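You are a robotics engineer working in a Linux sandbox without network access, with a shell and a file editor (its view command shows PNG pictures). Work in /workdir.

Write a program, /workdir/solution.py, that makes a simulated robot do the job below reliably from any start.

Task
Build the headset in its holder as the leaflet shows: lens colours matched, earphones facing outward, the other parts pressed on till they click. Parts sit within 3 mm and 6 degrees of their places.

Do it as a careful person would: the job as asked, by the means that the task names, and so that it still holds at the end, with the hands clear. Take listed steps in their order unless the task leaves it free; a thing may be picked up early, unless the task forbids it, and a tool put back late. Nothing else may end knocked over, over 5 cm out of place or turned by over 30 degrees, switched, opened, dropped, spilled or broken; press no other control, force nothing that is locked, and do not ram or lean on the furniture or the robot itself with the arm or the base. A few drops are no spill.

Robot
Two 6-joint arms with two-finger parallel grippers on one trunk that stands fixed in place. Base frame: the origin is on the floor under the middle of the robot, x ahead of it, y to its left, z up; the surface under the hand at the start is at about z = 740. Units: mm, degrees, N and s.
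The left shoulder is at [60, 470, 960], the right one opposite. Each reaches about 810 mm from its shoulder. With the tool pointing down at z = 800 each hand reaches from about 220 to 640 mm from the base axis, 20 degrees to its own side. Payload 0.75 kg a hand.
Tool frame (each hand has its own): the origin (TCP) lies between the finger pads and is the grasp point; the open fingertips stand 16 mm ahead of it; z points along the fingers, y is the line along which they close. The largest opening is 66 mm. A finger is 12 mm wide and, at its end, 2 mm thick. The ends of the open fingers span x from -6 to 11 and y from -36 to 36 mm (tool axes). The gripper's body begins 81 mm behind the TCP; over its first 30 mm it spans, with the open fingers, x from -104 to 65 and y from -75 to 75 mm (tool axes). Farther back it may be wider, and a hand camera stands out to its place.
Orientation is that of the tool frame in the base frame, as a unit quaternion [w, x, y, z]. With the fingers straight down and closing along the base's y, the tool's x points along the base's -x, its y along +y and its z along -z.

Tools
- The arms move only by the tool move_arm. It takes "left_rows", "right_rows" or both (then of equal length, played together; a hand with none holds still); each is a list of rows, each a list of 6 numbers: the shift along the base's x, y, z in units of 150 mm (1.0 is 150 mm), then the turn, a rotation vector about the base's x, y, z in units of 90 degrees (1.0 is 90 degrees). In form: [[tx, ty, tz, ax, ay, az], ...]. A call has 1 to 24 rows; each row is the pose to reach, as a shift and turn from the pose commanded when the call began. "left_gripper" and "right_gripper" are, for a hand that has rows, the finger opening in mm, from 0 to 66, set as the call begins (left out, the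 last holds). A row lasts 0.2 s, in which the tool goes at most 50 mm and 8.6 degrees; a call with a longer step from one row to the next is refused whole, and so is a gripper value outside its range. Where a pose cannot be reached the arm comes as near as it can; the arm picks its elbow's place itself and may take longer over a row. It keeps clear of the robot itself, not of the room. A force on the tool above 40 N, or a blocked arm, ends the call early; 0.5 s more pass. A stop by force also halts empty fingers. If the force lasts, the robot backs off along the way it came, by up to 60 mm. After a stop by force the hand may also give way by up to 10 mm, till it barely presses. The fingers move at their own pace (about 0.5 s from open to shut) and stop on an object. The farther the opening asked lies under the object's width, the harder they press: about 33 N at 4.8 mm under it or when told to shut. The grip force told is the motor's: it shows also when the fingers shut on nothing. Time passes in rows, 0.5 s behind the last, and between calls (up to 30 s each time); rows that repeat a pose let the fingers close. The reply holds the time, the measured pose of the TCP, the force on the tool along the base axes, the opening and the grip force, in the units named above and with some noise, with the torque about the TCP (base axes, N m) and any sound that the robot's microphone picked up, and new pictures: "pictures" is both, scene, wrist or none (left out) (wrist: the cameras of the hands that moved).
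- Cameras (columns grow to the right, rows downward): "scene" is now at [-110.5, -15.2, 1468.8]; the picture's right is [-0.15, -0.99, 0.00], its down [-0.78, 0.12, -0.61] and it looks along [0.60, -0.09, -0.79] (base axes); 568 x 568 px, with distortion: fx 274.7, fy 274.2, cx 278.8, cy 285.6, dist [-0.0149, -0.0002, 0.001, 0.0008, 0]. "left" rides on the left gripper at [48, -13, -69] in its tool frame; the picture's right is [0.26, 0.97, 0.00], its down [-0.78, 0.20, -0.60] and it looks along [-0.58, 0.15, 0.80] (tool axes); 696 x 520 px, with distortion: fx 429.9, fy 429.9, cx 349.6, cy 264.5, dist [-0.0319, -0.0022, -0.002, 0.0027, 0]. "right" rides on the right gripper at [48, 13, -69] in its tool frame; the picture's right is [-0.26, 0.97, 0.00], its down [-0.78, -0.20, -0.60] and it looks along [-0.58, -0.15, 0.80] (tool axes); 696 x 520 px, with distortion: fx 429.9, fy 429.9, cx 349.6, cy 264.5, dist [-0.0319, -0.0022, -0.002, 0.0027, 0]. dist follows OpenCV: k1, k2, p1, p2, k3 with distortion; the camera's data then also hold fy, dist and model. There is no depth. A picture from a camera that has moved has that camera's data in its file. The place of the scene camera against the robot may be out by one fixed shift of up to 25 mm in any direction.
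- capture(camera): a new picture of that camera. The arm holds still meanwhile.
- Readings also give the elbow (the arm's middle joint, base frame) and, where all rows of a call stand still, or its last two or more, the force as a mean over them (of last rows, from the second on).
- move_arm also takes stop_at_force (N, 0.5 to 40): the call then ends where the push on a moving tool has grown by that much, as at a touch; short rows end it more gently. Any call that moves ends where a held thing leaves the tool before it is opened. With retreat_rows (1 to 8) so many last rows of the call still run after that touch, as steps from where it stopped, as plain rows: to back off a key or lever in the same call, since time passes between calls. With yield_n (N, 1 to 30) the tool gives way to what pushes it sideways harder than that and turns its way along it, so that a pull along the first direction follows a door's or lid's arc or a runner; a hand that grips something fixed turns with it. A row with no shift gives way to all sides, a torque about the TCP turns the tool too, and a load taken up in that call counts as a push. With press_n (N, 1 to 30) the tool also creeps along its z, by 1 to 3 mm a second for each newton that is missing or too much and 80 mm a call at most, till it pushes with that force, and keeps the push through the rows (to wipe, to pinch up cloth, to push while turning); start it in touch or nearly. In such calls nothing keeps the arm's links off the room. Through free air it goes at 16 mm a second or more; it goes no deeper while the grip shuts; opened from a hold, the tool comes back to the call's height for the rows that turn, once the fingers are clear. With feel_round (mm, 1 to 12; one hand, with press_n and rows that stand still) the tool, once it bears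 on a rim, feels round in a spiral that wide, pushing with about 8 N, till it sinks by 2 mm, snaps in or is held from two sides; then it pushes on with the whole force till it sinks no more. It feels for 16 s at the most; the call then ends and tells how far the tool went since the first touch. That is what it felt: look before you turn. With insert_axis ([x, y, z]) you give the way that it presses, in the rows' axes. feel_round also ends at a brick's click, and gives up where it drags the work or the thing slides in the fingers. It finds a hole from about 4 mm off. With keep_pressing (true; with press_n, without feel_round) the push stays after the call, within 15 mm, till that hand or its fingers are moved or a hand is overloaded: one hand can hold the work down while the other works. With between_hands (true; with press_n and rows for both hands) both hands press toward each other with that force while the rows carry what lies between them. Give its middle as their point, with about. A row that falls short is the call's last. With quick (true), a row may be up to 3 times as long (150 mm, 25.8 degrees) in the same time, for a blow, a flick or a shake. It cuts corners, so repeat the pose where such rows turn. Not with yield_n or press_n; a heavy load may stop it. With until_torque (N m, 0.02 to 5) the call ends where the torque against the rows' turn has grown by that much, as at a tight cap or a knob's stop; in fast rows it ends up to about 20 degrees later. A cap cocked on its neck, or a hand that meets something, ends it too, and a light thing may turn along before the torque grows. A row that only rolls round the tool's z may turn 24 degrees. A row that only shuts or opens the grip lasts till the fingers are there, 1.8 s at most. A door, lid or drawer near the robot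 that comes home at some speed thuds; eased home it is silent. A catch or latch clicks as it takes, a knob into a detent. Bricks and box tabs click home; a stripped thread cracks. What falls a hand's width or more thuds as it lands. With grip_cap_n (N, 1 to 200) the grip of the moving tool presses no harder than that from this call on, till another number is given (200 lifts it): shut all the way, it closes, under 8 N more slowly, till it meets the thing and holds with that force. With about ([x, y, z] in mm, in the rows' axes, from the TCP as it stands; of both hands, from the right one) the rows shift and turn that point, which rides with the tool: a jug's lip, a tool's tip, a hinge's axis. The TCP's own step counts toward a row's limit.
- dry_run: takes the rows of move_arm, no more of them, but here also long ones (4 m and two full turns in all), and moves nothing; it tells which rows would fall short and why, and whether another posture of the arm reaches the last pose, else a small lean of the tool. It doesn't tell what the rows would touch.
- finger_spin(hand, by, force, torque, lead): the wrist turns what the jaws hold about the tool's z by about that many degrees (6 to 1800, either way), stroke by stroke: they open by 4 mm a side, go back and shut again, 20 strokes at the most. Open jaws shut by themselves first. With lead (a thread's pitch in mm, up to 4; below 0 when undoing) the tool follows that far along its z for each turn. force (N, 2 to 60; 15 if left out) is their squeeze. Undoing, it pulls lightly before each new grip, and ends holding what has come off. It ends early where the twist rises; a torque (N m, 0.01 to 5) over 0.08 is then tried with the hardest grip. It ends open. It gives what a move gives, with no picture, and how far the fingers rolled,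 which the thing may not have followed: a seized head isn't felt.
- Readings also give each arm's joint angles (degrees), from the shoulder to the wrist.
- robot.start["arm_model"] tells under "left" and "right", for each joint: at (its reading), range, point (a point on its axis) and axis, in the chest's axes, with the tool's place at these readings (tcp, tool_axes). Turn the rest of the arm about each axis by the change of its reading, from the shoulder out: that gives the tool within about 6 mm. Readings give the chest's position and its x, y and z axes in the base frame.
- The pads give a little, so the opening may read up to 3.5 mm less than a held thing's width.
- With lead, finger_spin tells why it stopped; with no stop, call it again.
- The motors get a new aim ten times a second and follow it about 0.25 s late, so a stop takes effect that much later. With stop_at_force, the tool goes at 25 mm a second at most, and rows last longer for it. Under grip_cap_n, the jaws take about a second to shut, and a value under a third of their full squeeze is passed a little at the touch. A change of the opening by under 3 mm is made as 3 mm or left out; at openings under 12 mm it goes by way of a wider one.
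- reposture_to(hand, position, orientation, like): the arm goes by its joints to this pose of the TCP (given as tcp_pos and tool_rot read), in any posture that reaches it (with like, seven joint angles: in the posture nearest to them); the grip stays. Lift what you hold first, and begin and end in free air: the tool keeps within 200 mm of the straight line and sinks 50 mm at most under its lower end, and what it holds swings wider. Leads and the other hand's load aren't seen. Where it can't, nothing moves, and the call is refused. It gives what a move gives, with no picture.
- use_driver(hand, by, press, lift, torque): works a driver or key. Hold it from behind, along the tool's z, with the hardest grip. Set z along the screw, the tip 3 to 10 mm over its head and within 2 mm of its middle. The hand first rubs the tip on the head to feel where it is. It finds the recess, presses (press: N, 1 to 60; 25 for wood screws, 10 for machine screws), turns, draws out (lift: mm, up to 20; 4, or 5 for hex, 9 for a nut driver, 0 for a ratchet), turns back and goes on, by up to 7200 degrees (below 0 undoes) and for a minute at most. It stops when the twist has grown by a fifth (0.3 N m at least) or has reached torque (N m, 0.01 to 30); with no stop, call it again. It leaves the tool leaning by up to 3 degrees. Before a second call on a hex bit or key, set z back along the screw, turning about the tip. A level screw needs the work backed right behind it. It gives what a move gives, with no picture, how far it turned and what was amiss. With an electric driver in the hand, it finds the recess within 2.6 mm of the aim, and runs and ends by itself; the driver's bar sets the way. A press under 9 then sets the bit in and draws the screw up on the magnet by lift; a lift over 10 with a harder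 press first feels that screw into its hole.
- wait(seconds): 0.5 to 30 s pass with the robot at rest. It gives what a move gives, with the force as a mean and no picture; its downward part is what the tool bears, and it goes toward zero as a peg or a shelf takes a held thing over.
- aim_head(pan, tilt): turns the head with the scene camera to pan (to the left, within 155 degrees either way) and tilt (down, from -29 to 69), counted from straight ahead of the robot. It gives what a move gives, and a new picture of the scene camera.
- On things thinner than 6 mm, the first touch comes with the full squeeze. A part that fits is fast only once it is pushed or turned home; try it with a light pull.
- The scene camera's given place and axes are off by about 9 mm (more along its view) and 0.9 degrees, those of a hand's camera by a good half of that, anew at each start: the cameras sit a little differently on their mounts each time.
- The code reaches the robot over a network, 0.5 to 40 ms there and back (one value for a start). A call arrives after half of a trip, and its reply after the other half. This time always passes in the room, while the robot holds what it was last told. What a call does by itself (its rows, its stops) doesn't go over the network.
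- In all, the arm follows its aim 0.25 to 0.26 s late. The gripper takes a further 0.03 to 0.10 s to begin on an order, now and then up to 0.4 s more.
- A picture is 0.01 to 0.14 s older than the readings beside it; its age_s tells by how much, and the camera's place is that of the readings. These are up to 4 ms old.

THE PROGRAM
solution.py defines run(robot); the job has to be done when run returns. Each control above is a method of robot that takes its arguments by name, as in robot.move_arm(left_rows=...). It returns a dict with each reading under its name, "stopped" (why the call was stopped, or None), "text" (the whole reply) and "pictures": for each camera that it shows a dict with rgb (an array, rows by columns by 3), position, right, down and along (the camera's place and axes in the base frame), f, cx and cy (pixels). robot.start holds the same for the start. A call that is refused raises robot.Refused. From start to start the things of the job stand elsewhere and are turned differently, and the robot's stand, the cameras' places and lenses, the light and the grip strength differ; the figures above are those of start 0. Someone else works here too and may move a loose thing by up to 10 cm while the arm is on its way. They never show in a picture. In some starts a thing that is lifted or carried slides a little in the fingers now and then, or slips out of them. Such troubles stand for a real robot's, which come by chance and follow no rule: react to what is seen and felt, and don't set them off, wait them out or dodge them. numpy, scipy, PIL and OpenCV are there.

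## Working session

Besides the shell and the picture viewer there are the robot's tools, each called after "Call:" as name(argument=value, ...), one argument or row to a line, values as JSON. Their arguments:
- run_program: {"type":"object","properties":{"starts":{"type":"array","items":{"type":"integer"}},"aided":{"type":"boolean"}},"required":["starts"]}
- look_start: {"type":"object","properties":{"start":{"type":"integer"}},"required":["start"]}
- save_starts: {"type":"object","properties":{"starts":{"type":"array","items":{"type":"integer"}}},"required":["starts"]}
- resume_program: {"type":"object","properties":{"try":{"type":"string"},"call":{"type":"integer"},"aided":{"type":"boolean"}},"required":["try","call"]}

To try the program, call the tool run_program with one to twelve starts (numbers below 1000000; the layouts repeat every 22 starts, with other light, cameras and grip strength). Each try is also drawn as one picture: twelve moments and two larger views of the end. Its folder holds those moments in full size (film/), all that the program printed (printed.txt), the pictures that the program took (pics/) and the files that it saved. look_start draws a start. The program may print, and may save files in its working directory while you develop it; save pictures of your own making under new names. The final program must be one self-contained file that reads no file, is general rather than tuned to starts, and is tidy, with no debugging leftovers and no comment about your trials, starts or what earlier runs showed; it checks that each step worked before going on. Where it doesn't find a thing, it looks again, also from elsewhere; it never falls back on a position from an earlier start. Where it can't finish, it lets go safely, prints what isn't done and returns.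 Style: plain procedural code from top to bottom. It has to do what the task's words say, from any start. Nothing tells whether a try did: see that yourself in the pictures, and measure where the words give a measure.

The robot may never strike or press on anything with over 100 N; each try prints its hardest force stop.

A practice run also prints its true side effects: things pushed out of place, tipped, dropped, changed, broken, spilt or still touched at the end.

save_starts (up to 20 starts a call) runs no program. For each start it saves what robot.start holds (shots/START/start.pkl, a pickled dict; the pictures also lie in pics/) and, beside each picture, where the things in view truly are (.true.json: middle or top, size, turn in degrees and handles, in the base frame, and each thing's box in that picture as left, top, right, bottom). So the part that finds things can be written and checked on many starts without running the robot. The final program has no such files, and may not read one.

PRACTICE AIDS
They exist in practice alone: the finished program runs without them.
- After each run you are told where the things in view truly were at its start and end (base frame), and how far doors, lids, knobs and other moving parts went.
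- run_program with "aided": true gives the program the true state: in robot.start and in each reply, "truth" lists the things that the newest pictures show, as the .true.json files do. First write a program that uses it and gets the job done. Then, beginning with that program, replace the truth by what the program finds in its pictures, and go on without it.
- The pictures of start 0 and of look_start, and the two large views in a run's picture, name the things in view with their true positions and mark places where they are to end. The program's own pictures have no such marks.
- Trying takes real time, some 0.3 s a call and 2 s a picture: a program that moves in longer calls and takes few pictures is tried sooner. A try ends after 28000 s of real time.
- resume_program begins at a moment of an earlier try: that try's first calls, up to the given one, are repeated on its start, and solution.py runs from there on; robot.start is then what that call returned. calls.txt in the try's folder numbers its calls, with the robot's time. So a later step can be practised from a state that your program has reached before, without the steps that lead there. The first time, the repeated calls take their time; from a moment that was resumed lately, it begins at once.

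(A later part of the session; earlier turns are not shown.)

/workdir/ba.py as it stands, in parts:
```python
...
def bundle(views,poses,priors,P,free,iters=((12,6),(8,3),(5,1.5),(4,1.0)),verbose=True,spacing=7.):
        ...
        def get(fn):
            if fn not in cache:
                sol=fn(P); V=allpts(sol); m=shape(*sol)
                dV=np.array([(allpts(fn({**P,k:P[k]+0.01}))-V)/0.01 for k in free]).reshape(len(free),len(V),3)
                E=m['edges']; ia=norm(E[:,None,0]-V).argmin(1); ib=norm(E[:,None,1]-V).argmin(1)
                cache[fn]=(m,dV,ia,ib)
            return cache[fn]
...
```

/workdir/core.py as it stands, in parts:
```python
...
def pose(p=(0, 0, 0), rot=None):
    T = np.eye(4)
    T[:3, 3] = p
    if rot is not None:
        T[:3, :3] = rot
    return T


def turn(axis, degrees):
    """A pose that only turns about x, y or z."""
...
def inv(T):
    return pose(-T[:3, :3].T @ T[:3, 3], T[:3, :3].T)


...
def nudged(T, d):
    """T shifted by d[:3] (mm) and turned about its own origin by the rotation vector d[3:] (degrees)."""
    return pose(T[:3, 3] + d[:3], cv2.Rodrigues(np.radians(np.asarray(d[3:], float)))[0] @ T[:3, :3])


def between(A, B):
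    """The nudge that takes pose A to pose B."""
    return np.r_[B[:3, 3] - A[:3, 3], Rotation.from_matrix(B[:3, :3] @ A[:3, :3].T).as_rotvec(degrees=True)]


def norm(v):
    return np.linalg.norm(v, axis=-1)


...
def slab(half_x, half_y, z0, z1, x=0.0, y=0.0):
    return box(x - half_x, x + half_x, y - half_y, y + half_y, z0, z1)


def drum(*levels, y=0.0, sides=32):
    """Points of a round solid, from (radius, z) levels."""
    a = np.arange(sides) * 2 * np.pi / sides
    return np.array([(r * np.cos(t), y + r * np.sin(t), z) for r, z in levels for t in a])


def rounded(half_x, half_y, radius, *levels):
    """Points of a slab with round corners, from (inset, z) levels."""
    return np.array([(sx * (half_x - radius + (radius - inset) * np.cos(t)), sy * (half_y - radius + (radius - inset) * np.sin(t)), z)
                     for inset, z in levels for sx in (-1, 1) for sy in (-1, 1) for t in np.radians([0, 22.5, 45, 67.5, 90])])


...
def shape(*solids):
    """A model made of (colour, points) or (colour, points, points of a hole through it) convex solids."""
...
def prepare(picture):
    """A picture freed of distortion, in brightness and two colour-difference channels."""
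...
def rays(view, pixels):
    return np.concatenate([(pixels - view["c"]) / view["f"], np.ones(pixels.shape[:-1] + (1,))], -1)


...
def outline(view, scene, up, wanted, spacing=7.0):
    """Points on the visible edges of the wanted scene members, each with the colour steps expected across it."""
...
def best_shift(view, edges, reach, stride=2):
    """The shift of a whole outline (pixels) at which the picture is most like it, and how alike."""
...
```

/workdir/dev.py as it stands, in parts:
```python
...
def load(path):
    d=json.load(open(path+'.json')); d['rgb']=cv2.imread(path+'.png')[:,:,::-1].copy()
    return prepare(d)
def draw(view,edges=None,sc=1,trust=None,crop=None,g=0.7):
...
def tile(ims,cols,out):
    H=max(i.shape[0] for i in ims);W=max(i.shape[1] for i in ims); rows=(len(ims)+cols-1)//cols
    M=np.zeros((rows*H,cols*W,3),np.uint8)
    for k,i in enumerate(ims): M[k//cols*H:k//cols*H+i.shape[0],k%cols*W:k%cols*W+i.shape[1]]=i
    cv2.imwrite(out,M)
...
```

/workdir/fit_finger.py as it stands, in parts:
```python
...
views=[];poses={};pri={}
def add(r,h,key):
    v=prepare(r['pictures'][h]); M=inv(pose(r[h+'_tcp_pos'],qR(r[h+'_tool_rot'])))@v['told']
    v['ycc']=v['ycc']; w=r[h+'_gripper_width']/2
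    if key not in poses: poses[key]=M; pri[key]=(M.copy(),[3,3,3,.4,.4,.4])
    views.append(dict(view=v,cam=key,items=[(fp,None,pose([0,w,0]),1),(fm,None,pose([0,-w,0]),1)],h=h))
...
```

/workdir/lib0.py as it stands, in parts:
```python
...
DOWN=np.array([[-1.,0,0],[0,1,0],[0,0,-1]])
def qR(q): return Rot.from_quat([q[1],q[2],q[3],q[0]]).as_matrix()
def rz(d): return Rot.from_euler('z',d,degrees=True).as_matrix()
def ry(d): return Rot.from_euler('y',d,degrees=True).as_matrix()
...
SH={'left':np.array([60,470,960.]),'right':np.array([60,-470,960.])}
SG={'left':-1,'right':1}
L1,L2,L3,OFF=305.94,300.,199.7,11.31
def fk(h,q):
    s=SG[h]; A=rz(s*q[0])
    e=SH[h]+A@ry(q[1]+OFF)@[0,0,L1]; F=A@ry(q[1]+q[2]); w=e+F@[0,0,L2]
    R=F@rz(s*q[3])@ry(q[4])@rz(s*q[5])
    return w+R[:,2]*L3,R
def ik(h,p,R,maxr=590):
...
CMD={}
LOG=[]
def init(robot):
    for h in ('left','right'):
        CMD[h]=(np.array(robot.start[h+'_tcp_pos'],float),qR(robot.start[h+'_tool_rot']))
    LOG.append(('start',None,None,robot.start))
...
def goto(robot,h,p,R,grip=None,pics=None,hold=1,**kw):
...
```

View /workdir/v/a.png

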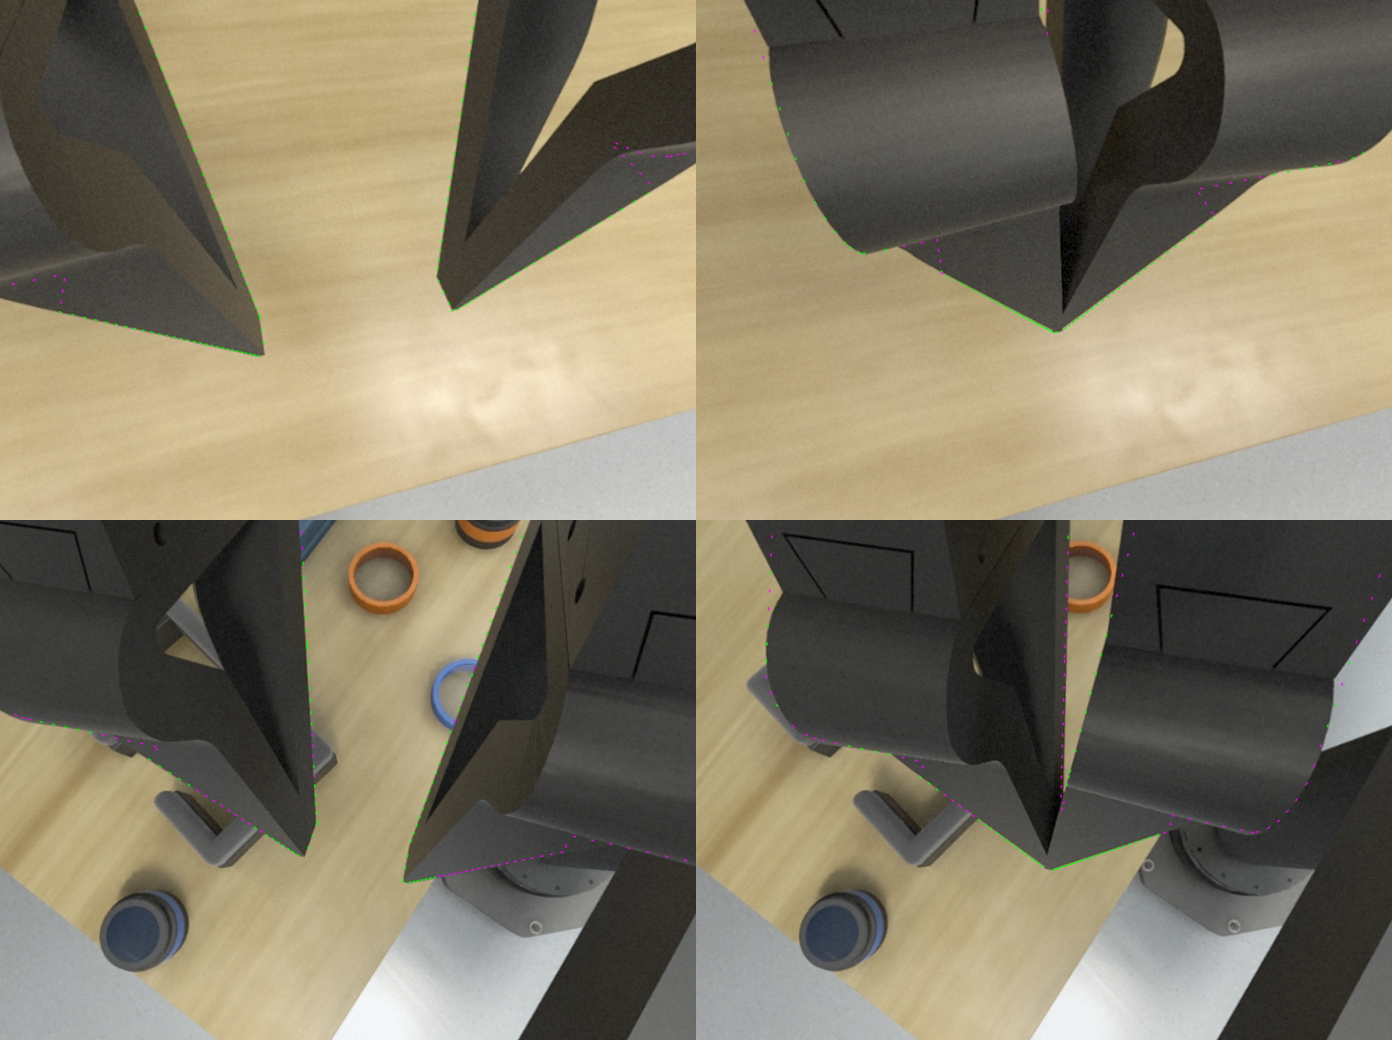

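```bash
cd /workdir
cat > pm.py <<'E'
from ba import *
from lib0 import qR
FP,MOUNTS=pickle.load(open('finger.pkl','rb'))
def finger(P=FP):
    inner=lambda z:P['ty0']+(P['by0']-P['ty0'])*(z-P['tz'])/(-28-P['tz'])
    w=np.array([(x,y,P['tz']) for x in (P['tx0'],P['tx1']) for y in (P['ty0'],P['ty1'])]+[(x,y,-28) for x in (P['bx0'],P['bx1']) for y in (P['by0'],P['by1'])])
    w=np.vstack([w,w[4:]+(w[4:]-w[:4])*.25])
    prof=[(P['kx']+P['kr']*np.cos(t),P['kz']+P['kr']*np.sin(t)) for t in np.radians(np.arange(-30,130,15))]+[(P['bx0'],-28),(-24,-50),(-18,-70),(P['cx'],-70)]
    return w,np.array([(x,inner(z)+y,z) for x,z in prof for y in (0,P['th'])])
FING=[shape(*[((11,11,11),p*[1,s,1]) for p in finger()]) for s in (1,-1)]
def mask(M,w): return [(FING[0],inv(M)@pose([0,w/2,0])),(FING[1],inv(M)@pose([0,-w/2,0]))]
WHITE=(205,203,197);DARK=(48,46,46);BLUE=(35,75,160);ORANGE=(205,95,22);TEAL=(55,85,110);GREY=(112,110,110);BLACK=(36,34,33)
def body(P):
    s=[(WHITE,rounded(P['sx'],P['sy'],P['sr'],(0,8),(0,P['sz']-P['sb']),(P['sb']*.3,P['sz']-P['sb']*.3),(P['sb'],P['sz']))),
       (DARK,rounded(P['px'],P['py'],P['pr'],(0,P['sz']-1),(0,P['pz']))),
       (WHITE,slab(P['rx'],P['ry'],P['sz'],P['rz']),slab(P['rxi'],P['ryi'],P['sz'],P['rz'])),
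       ((80,80,82),slab(P['nx'],P['ny'],P['pz'],P['nz'],x=P['nc']),slab(P['nxi'],P['nyi'],P['pz'],P['nz'],x=P['nc']))]
    for g,c in ((1,BLUE),(-1,ORANGE)):
        s.append((c,drum((P['eo'],P['pz']),(P['eo'],P['ez']),y=g*P['ey'])+[P['ex'],0,0],drum((P['ei'],P['pz']),(P['ei'],P['ez']),y=g*P['ey'])+[P['ex'],0,0]))
        s.append((WHITE,slab(P['kx'],P['ky'],P['sz'],P['kz'],y=g*P['kc']),slab(P['kxi'],P['kyi'],P['sz'],P['kz'],y=g*P['kc'])))
    return s
def holder(P):
    s=[(TEAL,slab(P['hx'],P['hy'],0,P['hz']),slab(P['hxi'],P['hyi'],0,P['hz'])),(TEAL,slab(P['hx0'],P['hy0'],0,P['hz0'])),
       (TEAL,slab(P['tx'],P['ty'],0,P['tz'],x=P['tcx'],y=P['tcy']))]
    for x in (-80,-20): s.append((TEAL,slab(P['ux'],P['uy'],P['tz'],P['uz'],x=x,y=-178),slab(P['uxi'],P['uyi'],P['tz'],P['uz'],x=x,y=-178)))
    return s
def strap(P):
    return [((190,187,182),slab(P['ax'],P['ay'],0,P['az'])),(GREY,slab(P['cx'],P['cy'],P['c0'],P['c1']))]
PB=dict(sx=51,sy=98,sr=14,sz=47,sb=4,px=45,py=73,pr=6,pz=47.6,rx=49,ry=77,rxi=47,ryi=75,rz=52,nx=9.5,ny=13.3,nxi=7.5,nyi=11.4,nz=53,nc=-35,eo=24.5,ei=21.6,ez=53,ex=2.5,ey=33,
 kx=15.5,ky=5.7,kxi=12.6,kyi=3.6,kz=66,kc=88,hx=61,hy=108,hxi=53,hyi=100,hz=22,hx0=62,hy0=109,hz0=6,tx=50,ty=22,tz=4,tcx=-50,tcy=-178,ux=7,uy=16,uxi=4,uyi=13,uz=24,ax=3,ay=12,az=128,cx=6,cy=15,c0=46,c1=50)
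def runviews(run,start):
    out=[]
    for i,(h,p,R,r) in enumerate(pickle.load(open(f'runs/{run}/log.pkl','rb'))):
        if h=='start' or h not in r.get('pictures',{}): continue
        v=prepare(r['pictures'][h]); T=pose(r[h+'_tcp_pos'],qR(r[h+'_tool_rot'])); M=MOUNTS[(start,h)]
        out.append(dict(view=v,cam=(start,i),C0=T@M,mask=mask(M,r[h+'_gripper_width']),h=h,r=r,M=M,T=T,cmd=pose(p,R)))
    return out
def coarse(w,items,poses,reach=60):
    for k in range(2):
        C=poses[w['cam']]; sc=[(m,inv(C)@T) for m,T in items]+w['mask']
        e=outline(w['view'],sc,C[2,:3],range(len(items)))
        if len(e['pixels'])<30: return 0
        d,s=best_shift(w['view'],e,reach,3)
        c=e['pixels'].mean(0); a,b=rays(w['view'],c),rays(w['view'],c+d); a/=norm(a); b/=norm(b)
        poses[w['cam']]=nudged(C,np.r_[0,0,0,np.degrees(C[:3,:3]@np.cross(b,a))])
    return s
E
cat > fit_body.py <<'E'
from pm import *
P=dict(PB); poses={};pri={};views=[]
for run,start,B,sel in (('005_start0',0,(447,-115,740),slice(0,11)),('006_start5',5,(497,35,740),slice(11,None))):
    for k,L in (('b',pose(B)),('s1',pose(np.add(B,(-80,-178,4)))),('s2',pose(np.add(B,(-20,-178,4))))):
        poses[k,start]=L; pri[k,start]=(L.copy(),[.3,.3,.01,.01,.01,.2] if k=='b' else [.5,.5,.01,.5,.5,.5])
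    for w in runviews(run,start)[sel]:
        w['items']=[(body,('b',start),np.eye(4),1),(holder,None,pose(B),1),(strap,('s1',start),np.eye(4),1),(strap,('s2',start),np.eye(4),1)]
        poses[w['cam']]=w['C0']; pri[w['cam']]=(w['C0'].copy(),[10,10,10,4,4,4])
        s=coarse(w,[(shape(*body(P)),pose(B)),(shape(*holder(P)),pose(B))],poses); print(round(s,2),end=' '); views.append(w)
print()
bundle(views,poses,pri,P,{k:.01 for k in P},iters=((20,8),(12,4)))
free={k:2 for k in P}
for k in ('sx','sy','az'): free[k]=.1
bundle(views,poses,pri,P,free,iters=((10,3),(8,2),(5,1.5),(5,1),(4,.8),(4,.7)))
tile([draw(w['view'],w['edges'],1,w['trust']) for w in [views[i] for i in (0,4,6,10)]],2,'v/a.png')
print(np.array([w['trust'].mean() for w in views]))
pickle.dump((P,poses),open('body.pkl','wb'))
E
time python3 fit_body.py
```

```text
0.64 0.44 0.43 0.38 0.51 0.59 0.54 0.67 0.67 0.69 0.51 0.58 0.57 0.57 0.57 0.6 0.69 0.6 0.63 0.65 0.64 0.64 0.62 0.51 0.51 0.48 0.68 0.61 0.6 0.62 0.62 0.57 0.65 0.63 0.61 0.63 0.59 0.69 0.64 0.66 0.61 0.59 0.66 0.66 0.61 0.61 0.64 0.68 0.61 0.62 0.59 0.49 0.62 0.7 0.73 0.64 0.69 0.61 0.68 0.62 0.66 0.66 0.63 0.66 0.65 0.71 0.67 0.67 0.72 0.63 0.6 0.6 0.62 0.59 0.66 0.62 0.64 0.63 0.73 0.61 0.63 0.64 0.65 0.64 0.58 0.67 0.68 0.68 0.75 0.66 0.65 0.65 0.67 0.61 0.6 
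trust 0.82 rms 1.9
trust 0.81 rms 1.33
sx=51.01(0.01), sy=98.01(0.01), sr=14.00(0.01), sz=47.00(0.01), sb=4.00(0.01), px=45.01(0.01), py=73.01(0.01), pr=6.00(0.01), pz=47.61(0.01), rx=49.00(0.01), ry=77.00(0.01), rxi=46.99(0.01), ryi=75.00(0.01), rz=51.99(0.01), nx=9.50(0.01), ny=13.30(0.01), nxi=7.50(0.01), nyi=11.40(0.01), nz=53.00(0.01), nc=-35.00(0.01), eo=24.49(0.01), ei=21.60(0.01), ez=53.00(0.01), ex=2.52(0.01), ey=32.98(0.01), kx=15.50(0.01), ky=5.70(0.01), kxi=12.60(0.01), kyi=3.60(0.01), kz=65.99(0.01), kc=87.99(0.01), hx=61.01(0.01), hy=108.00(0.01), hxi=53.00(0.01), hyi=100.00(0.01), hz=22.00(0.01), hx0=62.00(0.01), hy0=109.00(0.01), hz0=6.00(0.01), tx=50.00(0.01), ty=22.00(0.01), tz=4.00(0.01), tcx=-50.00(0.01), tcy=-178.00(0.01), ux=7.00(0.01), uy=16.00(0.01), uxi=4.00(0.01), uyi=13.00(0.01), uz=24.00(0.01), ax=3.00(0.01), ay=12.00(0.01), az=128.00(0.01), cx=6.00(0.01), cy=15.00(0.01), c0=46.00(0.01), c1=50.00(0.01)
trust 0.81 rms 0.8
trust 0.81 rms 0.57
trust 0.8 rms 0.48
trust 0.79 rms 0.4
trust 0.78 rms 0.36
trust 0.77 rms 0.34
sx=50.98(0.02), sy=98.17(0.04), sr=12.02(0.08), sz=45.09(0.07), sb=1.50(0.07), px=45.11(0.02), py=72.98(0.03), pr=6.32(0.12), pz=47.58(0.07), rx=48.60(0.02), ry=77.22(0.03), rxi=46.49(0.02), ryi=74.46(0.03), rz=52.27(0.07), nx=9.11(0.02), ny=13.15(0.02), nxi=7.54(0.02), nyi=11.57(0.03), nz=53.31(0.08), nc=-34.02(0.02), eo=23.89(0.01), ei=21.54(0.01), ez=54.35(0.07), ex=3.07(0.01), ey=32.05(0.01), kx=15.25(0.03), ky=6.30(0.02), kxi=12.48(0.04), kyi=3.46(0.03), kz=65.08(0.07), kc=87.16(0.03), hx=61.96(0.02), hy=108.98(0.04), hxi=51.81(0.05), hyi=99.11(0.10), hz=22.19(0.07), hx0=62.85(0.03), hy0=109.91(0.05), hz0=7.12(0.10), tx=49.90(0.05), ty=21.86(0.04), tz=3.32(0.09), tcx=-49.98(0.05), tcy=-178.01(0.06), ux=7.88(0.03), uy=16.67(0.05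), uxi=2.61(0.35), uyi=12.05(0.36), uz=20.86(0.10), ax=2.72(0.02), ay=11.62(0.03), az=127.42(0.08), cx=5.80(0.03), cy=14.84(0.05), c0=45.97(0.11), c1=48.83(0.10)
[0.81 0.72 0.75 0.77 0.76 0.72 0.75 0.76 0.81 0.78 0.76 0.77 0.76 0.77 0.77 0.77 0.78 0.79 0.79 0.79 0.79 0.78 0.76 0.75 0.75 0.75 0.78 0.77 0.8  0.8  0.8  0.81 0.78
 0.79 0.79 0.79 0.78 0.77 0.75 0.77 0.75 0.8  0.79 0.78 0.77 0.78 0.7  0.77 0.7  0.69 0.69 0.79 0.77 0.76 0.75 0.78 0.78 0.78 0.77 0.79 0.77 0.77 0.76 0.77 0.75 0.77
 0.77 0.77 0.79 0.72 0.79 0.78 0.78 0.76 0.75 0.75 0.74 0.75 0.8  0.79 0.77 0.77 0.77 0.77 0.74 0.8  0.79 0.79 0.78 0.78 0.76 0.76 0.76 0.77 0.7 ]
real	1m14.393s
user	2m23.933s
sys	0m2.035s
```

View /workdir/v/a.png

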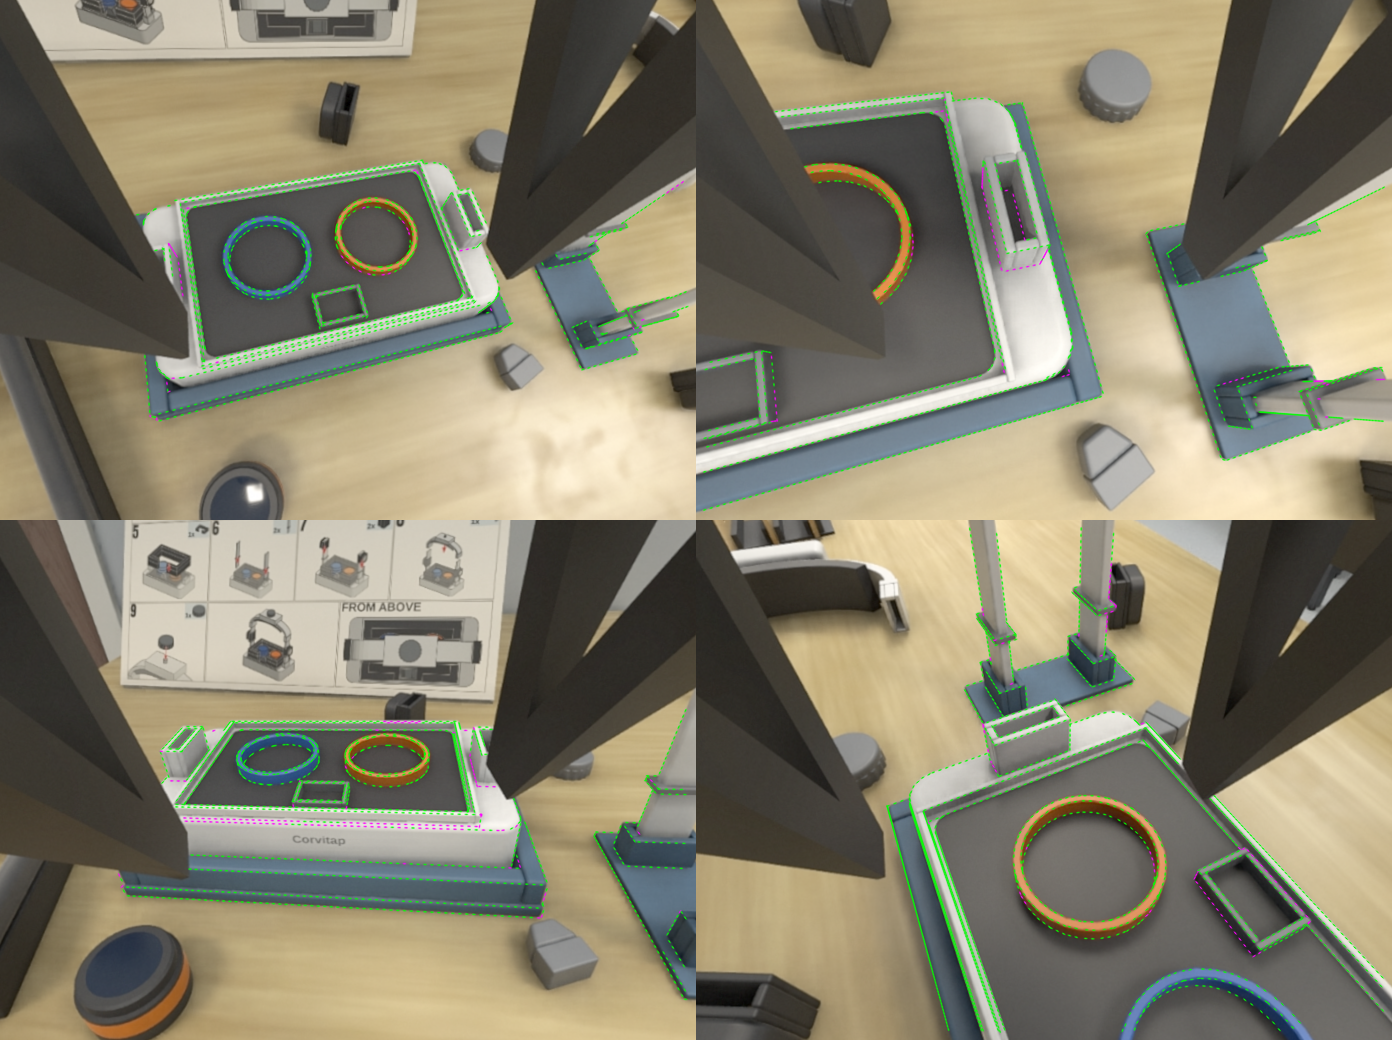

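```bash
cd /workdir
cat > arm_data.py <<'E'
from pm import *
import lib0
P,poses=pickle.load(open('body.pkl','rb'))
D=[]
for run,start in (('005_start0',0),('006_start5',5)):
    for w in runviews(run,start):
        if w['cam'] in poses:
            r=w['r'];h=w['h']
            D.append(dict(start=start,h=h,q=np.delete(r[h+'_joint angles'],2),T=w['T'],C=poses[w['cam']],M=w['M'],cmd=w['cmd'],F=np.r_[r[h+'_ft_force'],r[h+'_ft_torque']]))
pickle.dump(D,open('arm1.pkl','wb'))
E
python3 arm_data.py; python3 -c "import matplotlib; print(matplotlib.__version__)"; cat > plot.py <<'E'
import cv2,numpy as np
def scatter(x,y,title='',S=(340,260),c=None,line=False):
    im=np.full((S[1],S[0],3),255,np.uint8); x=np.array(x,float); y=np.array(y,float)
    x0,x1,y0,y1=x.min(),x.max(),y.min(),y.max(); x1+=1e-9;y1+=1e-9
    f=lambda a,b:(int(45+(a-x0)/(x1-x0)*(S[0]-55)),int(S[1]-22-(b-y0)/(y1-y0)*(S[1]-45)))
    if x0<0<x1: cv2.line(im,f(0,y0),f(0,y1),(200,200,200))
    if y0<0<y1: cv2.line(im,f(x0,0),f(x1,0),(200,200,200))
    cols=[(200,0,0),(0,0,220),(0,150,0),(0,140,220),(160,0,160),(0,0,0)]
    for i,(a,b) in enumerate(zip(x,y)): cv2.circle(im,f(a,b),2,cols[0 if c is None else int(c[i])%6],-1)
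    for t,p in ((title,(60,13)),(f'{y1:.2f}',(0,25)),(f'{y0:.2f}',(0,S[1]-22)),(f'{x0:.2f}',(40,S[1]-5)),(f'{x1:.2f}',(S[0]-50,S[1]-5))): cv2.putText(im,t,p,0,.42,(0,0,0),1,cv2.LINE_AA)
    cv2.rectangle(im,(0,0),(S[0]-1,S[1]-1),(150,150,150)); return im
E
cat > arm_fit.py <<'E'
from dev import *
from plot import scatter
from lib0 import fk,ik,SH,SG,rz,ry,L1,L2,L3,OFF
def frames(h,q):
    s=SG[h]; A=rz(s*q[0]); U=A@ry(q[1]+OFF); e=SH[h]+U@[0,0,L1]; F=A@ry(q[1]+q[2]); w=e+F@[0,0,L2]
    G=F@rz(s*q[3]); W=G@ry(q[4]); R=W@rz(s*q[5])
    return [SH[h],SH[h],e,w,w,w],[s*A[:,2],A[:,1],A[:,1],s*F[:,2],G[:,1],s*R[:,2]],e,w,R
def grav(h,q):
    o,a,e,w,R=frames(h,q)
    ms=[(1,.8,SH[h]+(e-SH[h])*.7),(2,.75,e+(w-e)*.55),(4,.12,w+R[:,2]*45),(5,.72,w+R@[-8,0,95])]
    return np.array([sum(np.cross(c-o[j],[0,0,-9.81*m])@a[j] for k,m,c in ms if k>=j)/1000 for j in range(6)])
if __name__=='__main__':
  D=pickle.load(open('arm1.pkl','rb')); ims=[]
  for st,h in ((5,'left'),(5,'right'),(0,'right')):
    d=[x for x in D if x['h']==h and x['start']==st]
    E=np.array([ik(h,(x['C']@inv(x['M']))[:3,3],(x['C']@inv(x['M']))[:3,:3],605.9) if ik(h,(x['C']@inv(x['M']))[:3,3],(x['C']@inv(x['M']))[:3,:3],605.9) is not None else x['q'] for x in d])-[x['q'] for x in d]
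    G=np.array([grav(h,x['q']) for x in d])
    ims+=[scatter(G[:,j] if j else [x['q'][0] for x in d],E[:,j],f'{st} {h} j{j}',S=(250,240)) for j in range(6)]
  tile(ims,6,'v/a.png')
E
python3 arm_fit.py
```

```text
Traceback (most recent call last):
  File "<string>", line 1, in <module>
    import matplotlib; print(matplotlib.__version__)
    ^^^^^^^^^^^^^^^^^
ModuleNotFoundError: No module named 'matplotlib'
```

View /workdir/v/a.png

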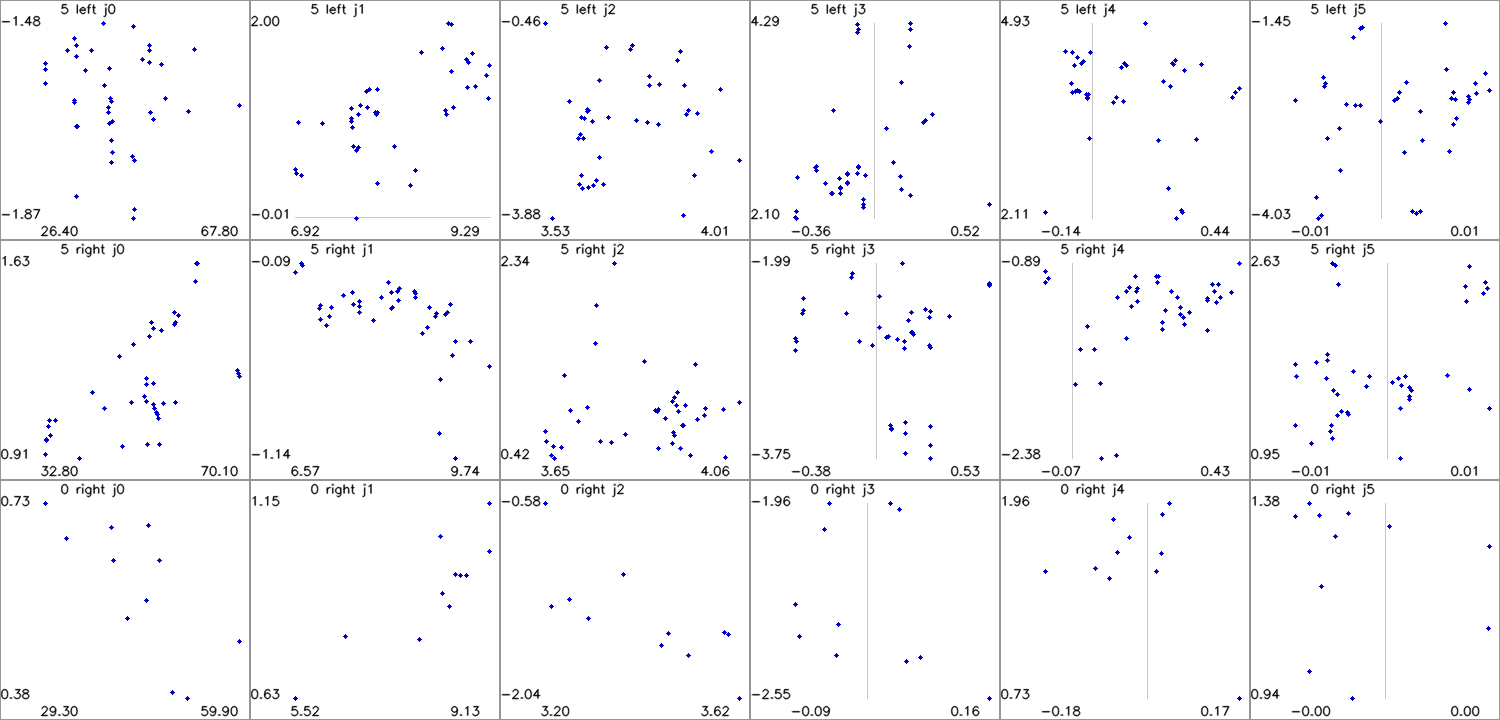

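```bash
cd /workdir; cat > arm_fit2.py <<'E'
from arm_fit import *
from scipy.optimize import least_squares
D=pickle.load(open('arm1.pkl','rb'))
def model(h,x,p):
    q=x['qq']; G=x['G']
    dq=p['off']+p['flex']*G/[1,8,4,.5,.5,1]+p['back']*np.tanh(G/.03)*[0,0,0,1,1,0]+p['dir']*np.sign(x['err'])+p['gain']*np.radians(q)+p['sin']*np.sin(np.radians(q))+p['cos']*np.cos(np.radians(q))
    s=SG[h];q=q+dq
    A=nudged(pose(SH[h]),p['base'])@turn('z',s*q[0])@turn('y',q[1]+OFF)@pose([0,0,L1+p['len'][0]])@turn('y',q[2]-OFF)@pose([0,0,L2+p['len'][1]])@turn('z',s*q[3])@turn('y',q[4])@turn('z',s*q[5])@pose([0,0,L3])
    return A@nudged(x['M'],p['mount'])
SZ=dict(off=6,flex=6,back=6,dir=6,gain=6,sin=6,cos=6,base=6,len=2,mount=6)
if __name__=='__main__':
 for st,h in ((5,'left'),(5,'right')):
    d=[x for x in D if x['h']==h and x['start']==st]
    for x in d:
        x['G']=grav(h,x['q']); x['qq']=x['q']; x['err']=ik(h,x['cmd'][:3,3],x['cmd'][:3,:3],605)-x['q']
    print(st,h,'fk vs read',np.array([between(pose(*fk(h,x['q'])),x['T']) for x in d]).std(0))
    for use in (['off'],['off','mount'],['off','mount','flex'],['off','mount','back'],['off','mount','dir'],['off','mount','gain'],['off','mount','sin','cos'],['off','mount','base'],['off','mount','len'],['off','mount','flex','back','dir'],list(SZ)):
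        def unpack(v):
            p={k:np.zeros(n) for k,n in SZ.items()}; i=0
            for k in use: p[k]=v[i:i+SZ[k]]; i+=SZ[k]
            return p
        def res(v,raw=False):
            p=unpack(v); r=np.array([between(model(h,x,p),x['C']) for x in d])
            return r if raw else np.r_[(r/[.5,.5,.5,.15,.15,.15]).ravel(),v/3]
        s=least_squares(res,np.zeros(sum(SZ[k] for k in use)))
        print('  ',use,res(s.x,True).std(0)); 
        if len(use) in(2,5) : print('       ',{k:v for k,v in unpack(s.x).items() if k in use})
E
python3 arm_fit2.py
```

```text
5 left fk vs read [0.25 0.22 0.31 0.06 0.07 0.08]
   ['off'] [1.14 0.93 1.2  0.29 0.35 0.25]
   ['off', 'mount'] [0.7  1.13 1.11 0.25 0.24 0.18]
        {'off': array([-1.55,  1.13, -1.76,  2.71,  3.43, -1.68]), 'mount': array([ 0.43,  0.93, -2.46, -0.42, -0.09,  0.77])}
   ['off', 'mount', 'flex'] [0.8  1.19 0.77 0.28 0.18 0.17]
   ['off', 'mount', 'back'] [0.7  1.13 1.11 0.26 0.23 0.17]
   ['off', 'mount', 'dir'] [0.7  1.13 1.04 0.24 0.23 0.17]
   ['off', 'mount', 'gain'] [0.68 0.84 0.78 0.26 0.2  0.18]
   ['off', 'mount', 'sin', 'cos'] [0.68 0.87 0.68 0.26 0.2  0.19]
   ['off', 'mount', 'base'] [0.44 0.42 0.46 0.08 0.09 0.06]
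   ['off', 'mount', 'len'] [0.63 0.79 0.84 0.25 0.25 0.13]
   ['off', 'mount', 'flex', 'back', 'dir'] [0.75 1.21 0.74 0.25 0.16 0.16]
        {'off': array([-1.55,  1.98, -2.13,  2.66,  3.48, -1.65]), 'flex': array([ 0.  , -0.8 ,  0.35, -0.28, -0.93, -1.02]), 'back': array([-0.  ,  0.  , -0.  ,  0.04,  0.24,  0.  ]), 'dir': array([-0.05, -0.02,  0.01, -0.2 , -0.14, -0.14]), 'mount': array([ 0.49,  0.9 , -2.62, -0.57, -0.04,  0.75])}
   ['off', 'flex', 'back', 'dir', 'gain', 'sin', 'cos', 'base', 'len', 'mount'] [0.42 0.4  0.32 0.08 0.08 0.06]
5 right fk vs read [0.29 0.26 0.42 0.07 0.07 0.06]
   ['off'] [0.94 1.02 0.6  0.13 0.24 0.11]
   ['off', 'mount'] [0.65 0.53 0.66 0.13 0.19 0.11]
        {'off': array([ 1.18, -0.19,  0.6 , -2.54, -1.26,  1.38]), 'mount': array([-0.17,  1.36, -0.63, -0.04, -0.13,  0.1 ])}
   ['off', 'mount', 'flex'] [0.65 0.54 0.65 0.12 0.19 0.11]
   ['off', 'mount', 'back'] [0.65 0.53 0.66 0.12 0.19 0.12]
   ['off', 'mount', 'dir'] [0.65 0.53 0.61 0.13 0.19 0.12]
   ['off', 'mount', 'gain'] [0.67 0.49 0.61 0.12 0.18 0.12]
   ['off', 'mount', 'sin', 'cos'] [0.68 0.51 0.56 0.12 0.17 0.11]
   ['off', 'mount', 'base'] [0.63 0.36 0.56 0.08 0.14 0.06]
   ['off', 'mount', 'len'] [0.72 0.44 0.65 0.12 0.18 0.07]
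   ['off', 'mount', 'flex', 'back', 'dir'] [0.66 0.57 0.61 0.12 0.18 0.12]
        {'off': array([ 1.19, -0.15,  0.77, -2.45, -1.34,  1.31]), 'flex': array([ 0.  ,  0.  , -0.16,  0.16,  0.2 , -1.4 ]), 'back': array([-0.  ,  0.  , -0.  , -0.08, -0.07,  0.  ]), 'dir': array([ 0.  , -0.  , -0.02,  0.14, -0.03,  0.17]), 'mount': array([-0.01,  1.37, -0.93, -0.05, -0.13,  0.07])}
   ['off', 'flex', 'back', 'dir', 'gain', 'sin', 'cos', 'base', 'len', 'mount'] [0.56 0.38 0.47 0.07 0.12 0.06]
```

```bash
cd /workdir
cat > stiff.py <<'E'
from arm_fit import *
from lib0 import qR
from scipy.optimize import least_squares
def jac(h,q):
    o,a,e,w,R=frames(h,q); p=w+R[:,2]*L3
    return np.array([np.r_[np.cross(a[j],p-o[j])/1000,a[j]] for j in range(6)]).T
if __name__=='__main__':
  ims=[]
  L=pickle.load(open(f'runs/006_start5/log.pkl','rb'))
  for h in ('left','right'):
    d=[(pose(p,R),np.delete(r[h+'_joint angles'],2),np.r_[r[h+'_ft_force'],r[h+'_ft_torque']]) for hh,p,R,r in L if hh==h and 'short' not in r['text']]
    T=np.array([jac(h,q).T@F for _,q,F in d]); G=np.array([grav(h,q) for _,q,F in d]); Q=np.array([q for _,q,F in d])
    def err(v):
        return np.array([ik(h,C[:3,3]+v[:3],C[:3,:3]@nudged(np.eye(4),v[:6])[:3,:3],605.9) for C,_,_ in d])-Q
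    def res(v): return np.r_[(err(v)+T*v[6:12]+G*v[12:18]).ravel(),v*.01]
    s=least_squares(res,np.zeros(18)); print(h,s.x.reshape(3,6),s.fun[:-18].reshape(-1,6).std(0))
    print('start rot',L[0][3][h+'_tool_rot'], 'as tool-frame turn to DOWN',between(np.eye(4),pose(rot=qR(L[0][3][h+'_tool_rot']).T@np.diag([-1,1,-1.]))))
    E=err(s.x)
    ims+=[scatter(T[:,j],E[:,j]+G[:,j]*s.x[12+j],f'{h} j{j}',S=(250,240)) for j in range(6)]
  tile(ims,6,'v/a.png')
E
python3 stiff.py
```

```text
left [[ 0.24 -0.4   7.15  0.93 -0.69  0.07]
 [ 0.04  0.27  0.18  0.21 -0.01  2.95]
 [ 0.    0.14  0.12  1.01  0.58  2.5 ]] [0.18 0.67 0.27 0.22 0.2  0.29]
start rot [-0.006, 0.001, 1.0, 0.008] as tool-frame turn to DOWN [ 0.    0.    0.    0.92 -0.69 -0.11]
right [[ 0.35  0.29 10.84 -1.19 -0.89 -0.09]
 [ 0.07  0.34  0.24 -0.03 -0.03  2.34]
 [-0.    0.13  0.15  0.85  0.45  8.68]] [0.21 0.65 0.24 0.31 0.22 0.35]
start rot [-0.007, -0.003, 1.0, -0.009] as tool-frame turn to DOWN [ 0.    0.    0.   -1.03 -0.8   0.34]
```

View /workdir/v/a.png

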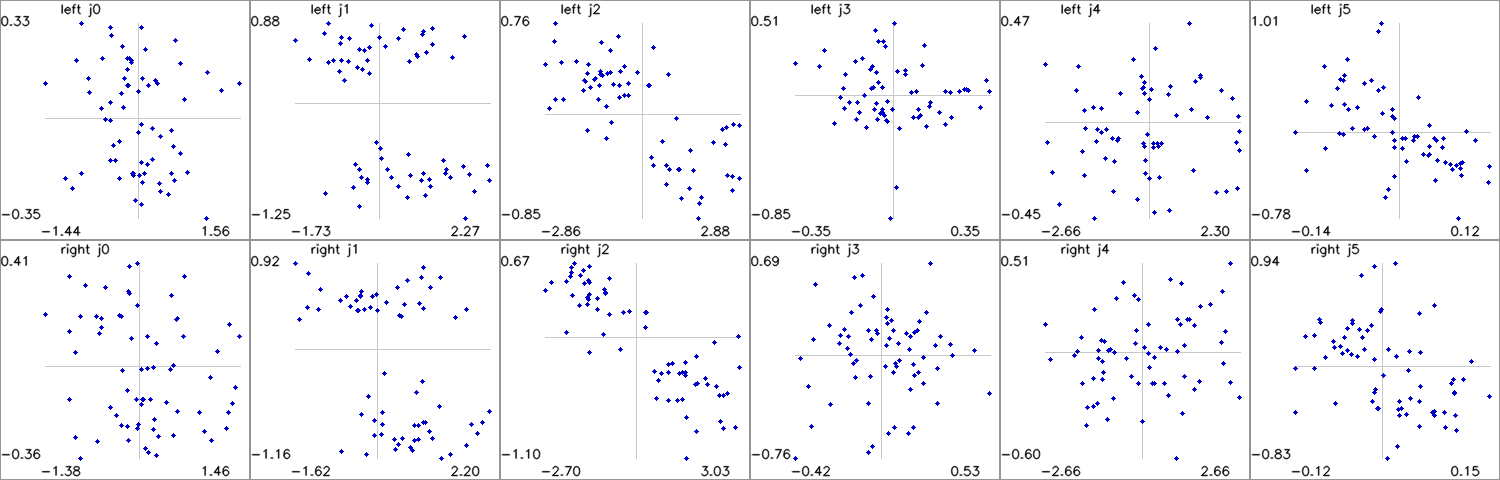

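```bash
cd /workdir; cat lib0.py > solution.py; cat >> solution.py <<'E'
def one(robot,h,p,R,tag,n=1,**kw):
    p0,R0=CMD[h]
    row=list(np.r_[(p-p0)/150,Rot.from_matrix(R@R0.T).as_rotvec(degrees=True)/90])
    r=robot.move_arm(**{h+'_rows':[row]*n},**kw); CMD[h]=(p,R); LOG.append((tag,p,R,r)); return r
def run(robot):
    init(robot)
    h='right'
    CMD[h]=(CMD[h][0]+[0,0,9],DOWN)
    goto(robot,h,[380,-480,950],DOWN,grip=0)
    R=rz(20)@ry(-20)@DOWN; p=np.array([400,-480,830.])
    goto(robot,h,p,R,hold=3)
    q0=ik(h,p,R)
    seq=list(np.arange(0,1.6,.15))+list(np.arange(1.5,-1.6,-.15))+list(np.arange(-1.5,.1,.3))
    for a in seq: one(robot,h,*fk(h,q0+a*np.array([.5,1,-1,1,1,1])),'sweep')
    for k in range(2): LOG.append(('wait',*CMD[h],robot.wait(seconds=1.5)))
    goto(robot,h,[400,-480,775],R,hold=2)
    for z in list(np.arange(772,735,-3))+list(np.arange(739,775,6)):
        r=one(robot,h,np.array([400,-480,z*1.]),R,'push')
        if r['stopped'] or np.linalg.norm(r[h+'_ft_force'])>32: print(r['text']); break
    goto(robot,h,[400,-480,775],R,hold=2)
    r=one(robot,h,*CMD[h],'press',n=10,press_n=15,insert_axis=[0,0,-1]); print(r['text'])
    r=one(robot,h,*CMD[h],'after',n=2)
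    r=one(robot,h,CMD[h][0]+[0,0,30],R,'up',n=3)
    pickle.dump(LOG,open('log.pkl','wb'))
E
```

```text
(no output)
```

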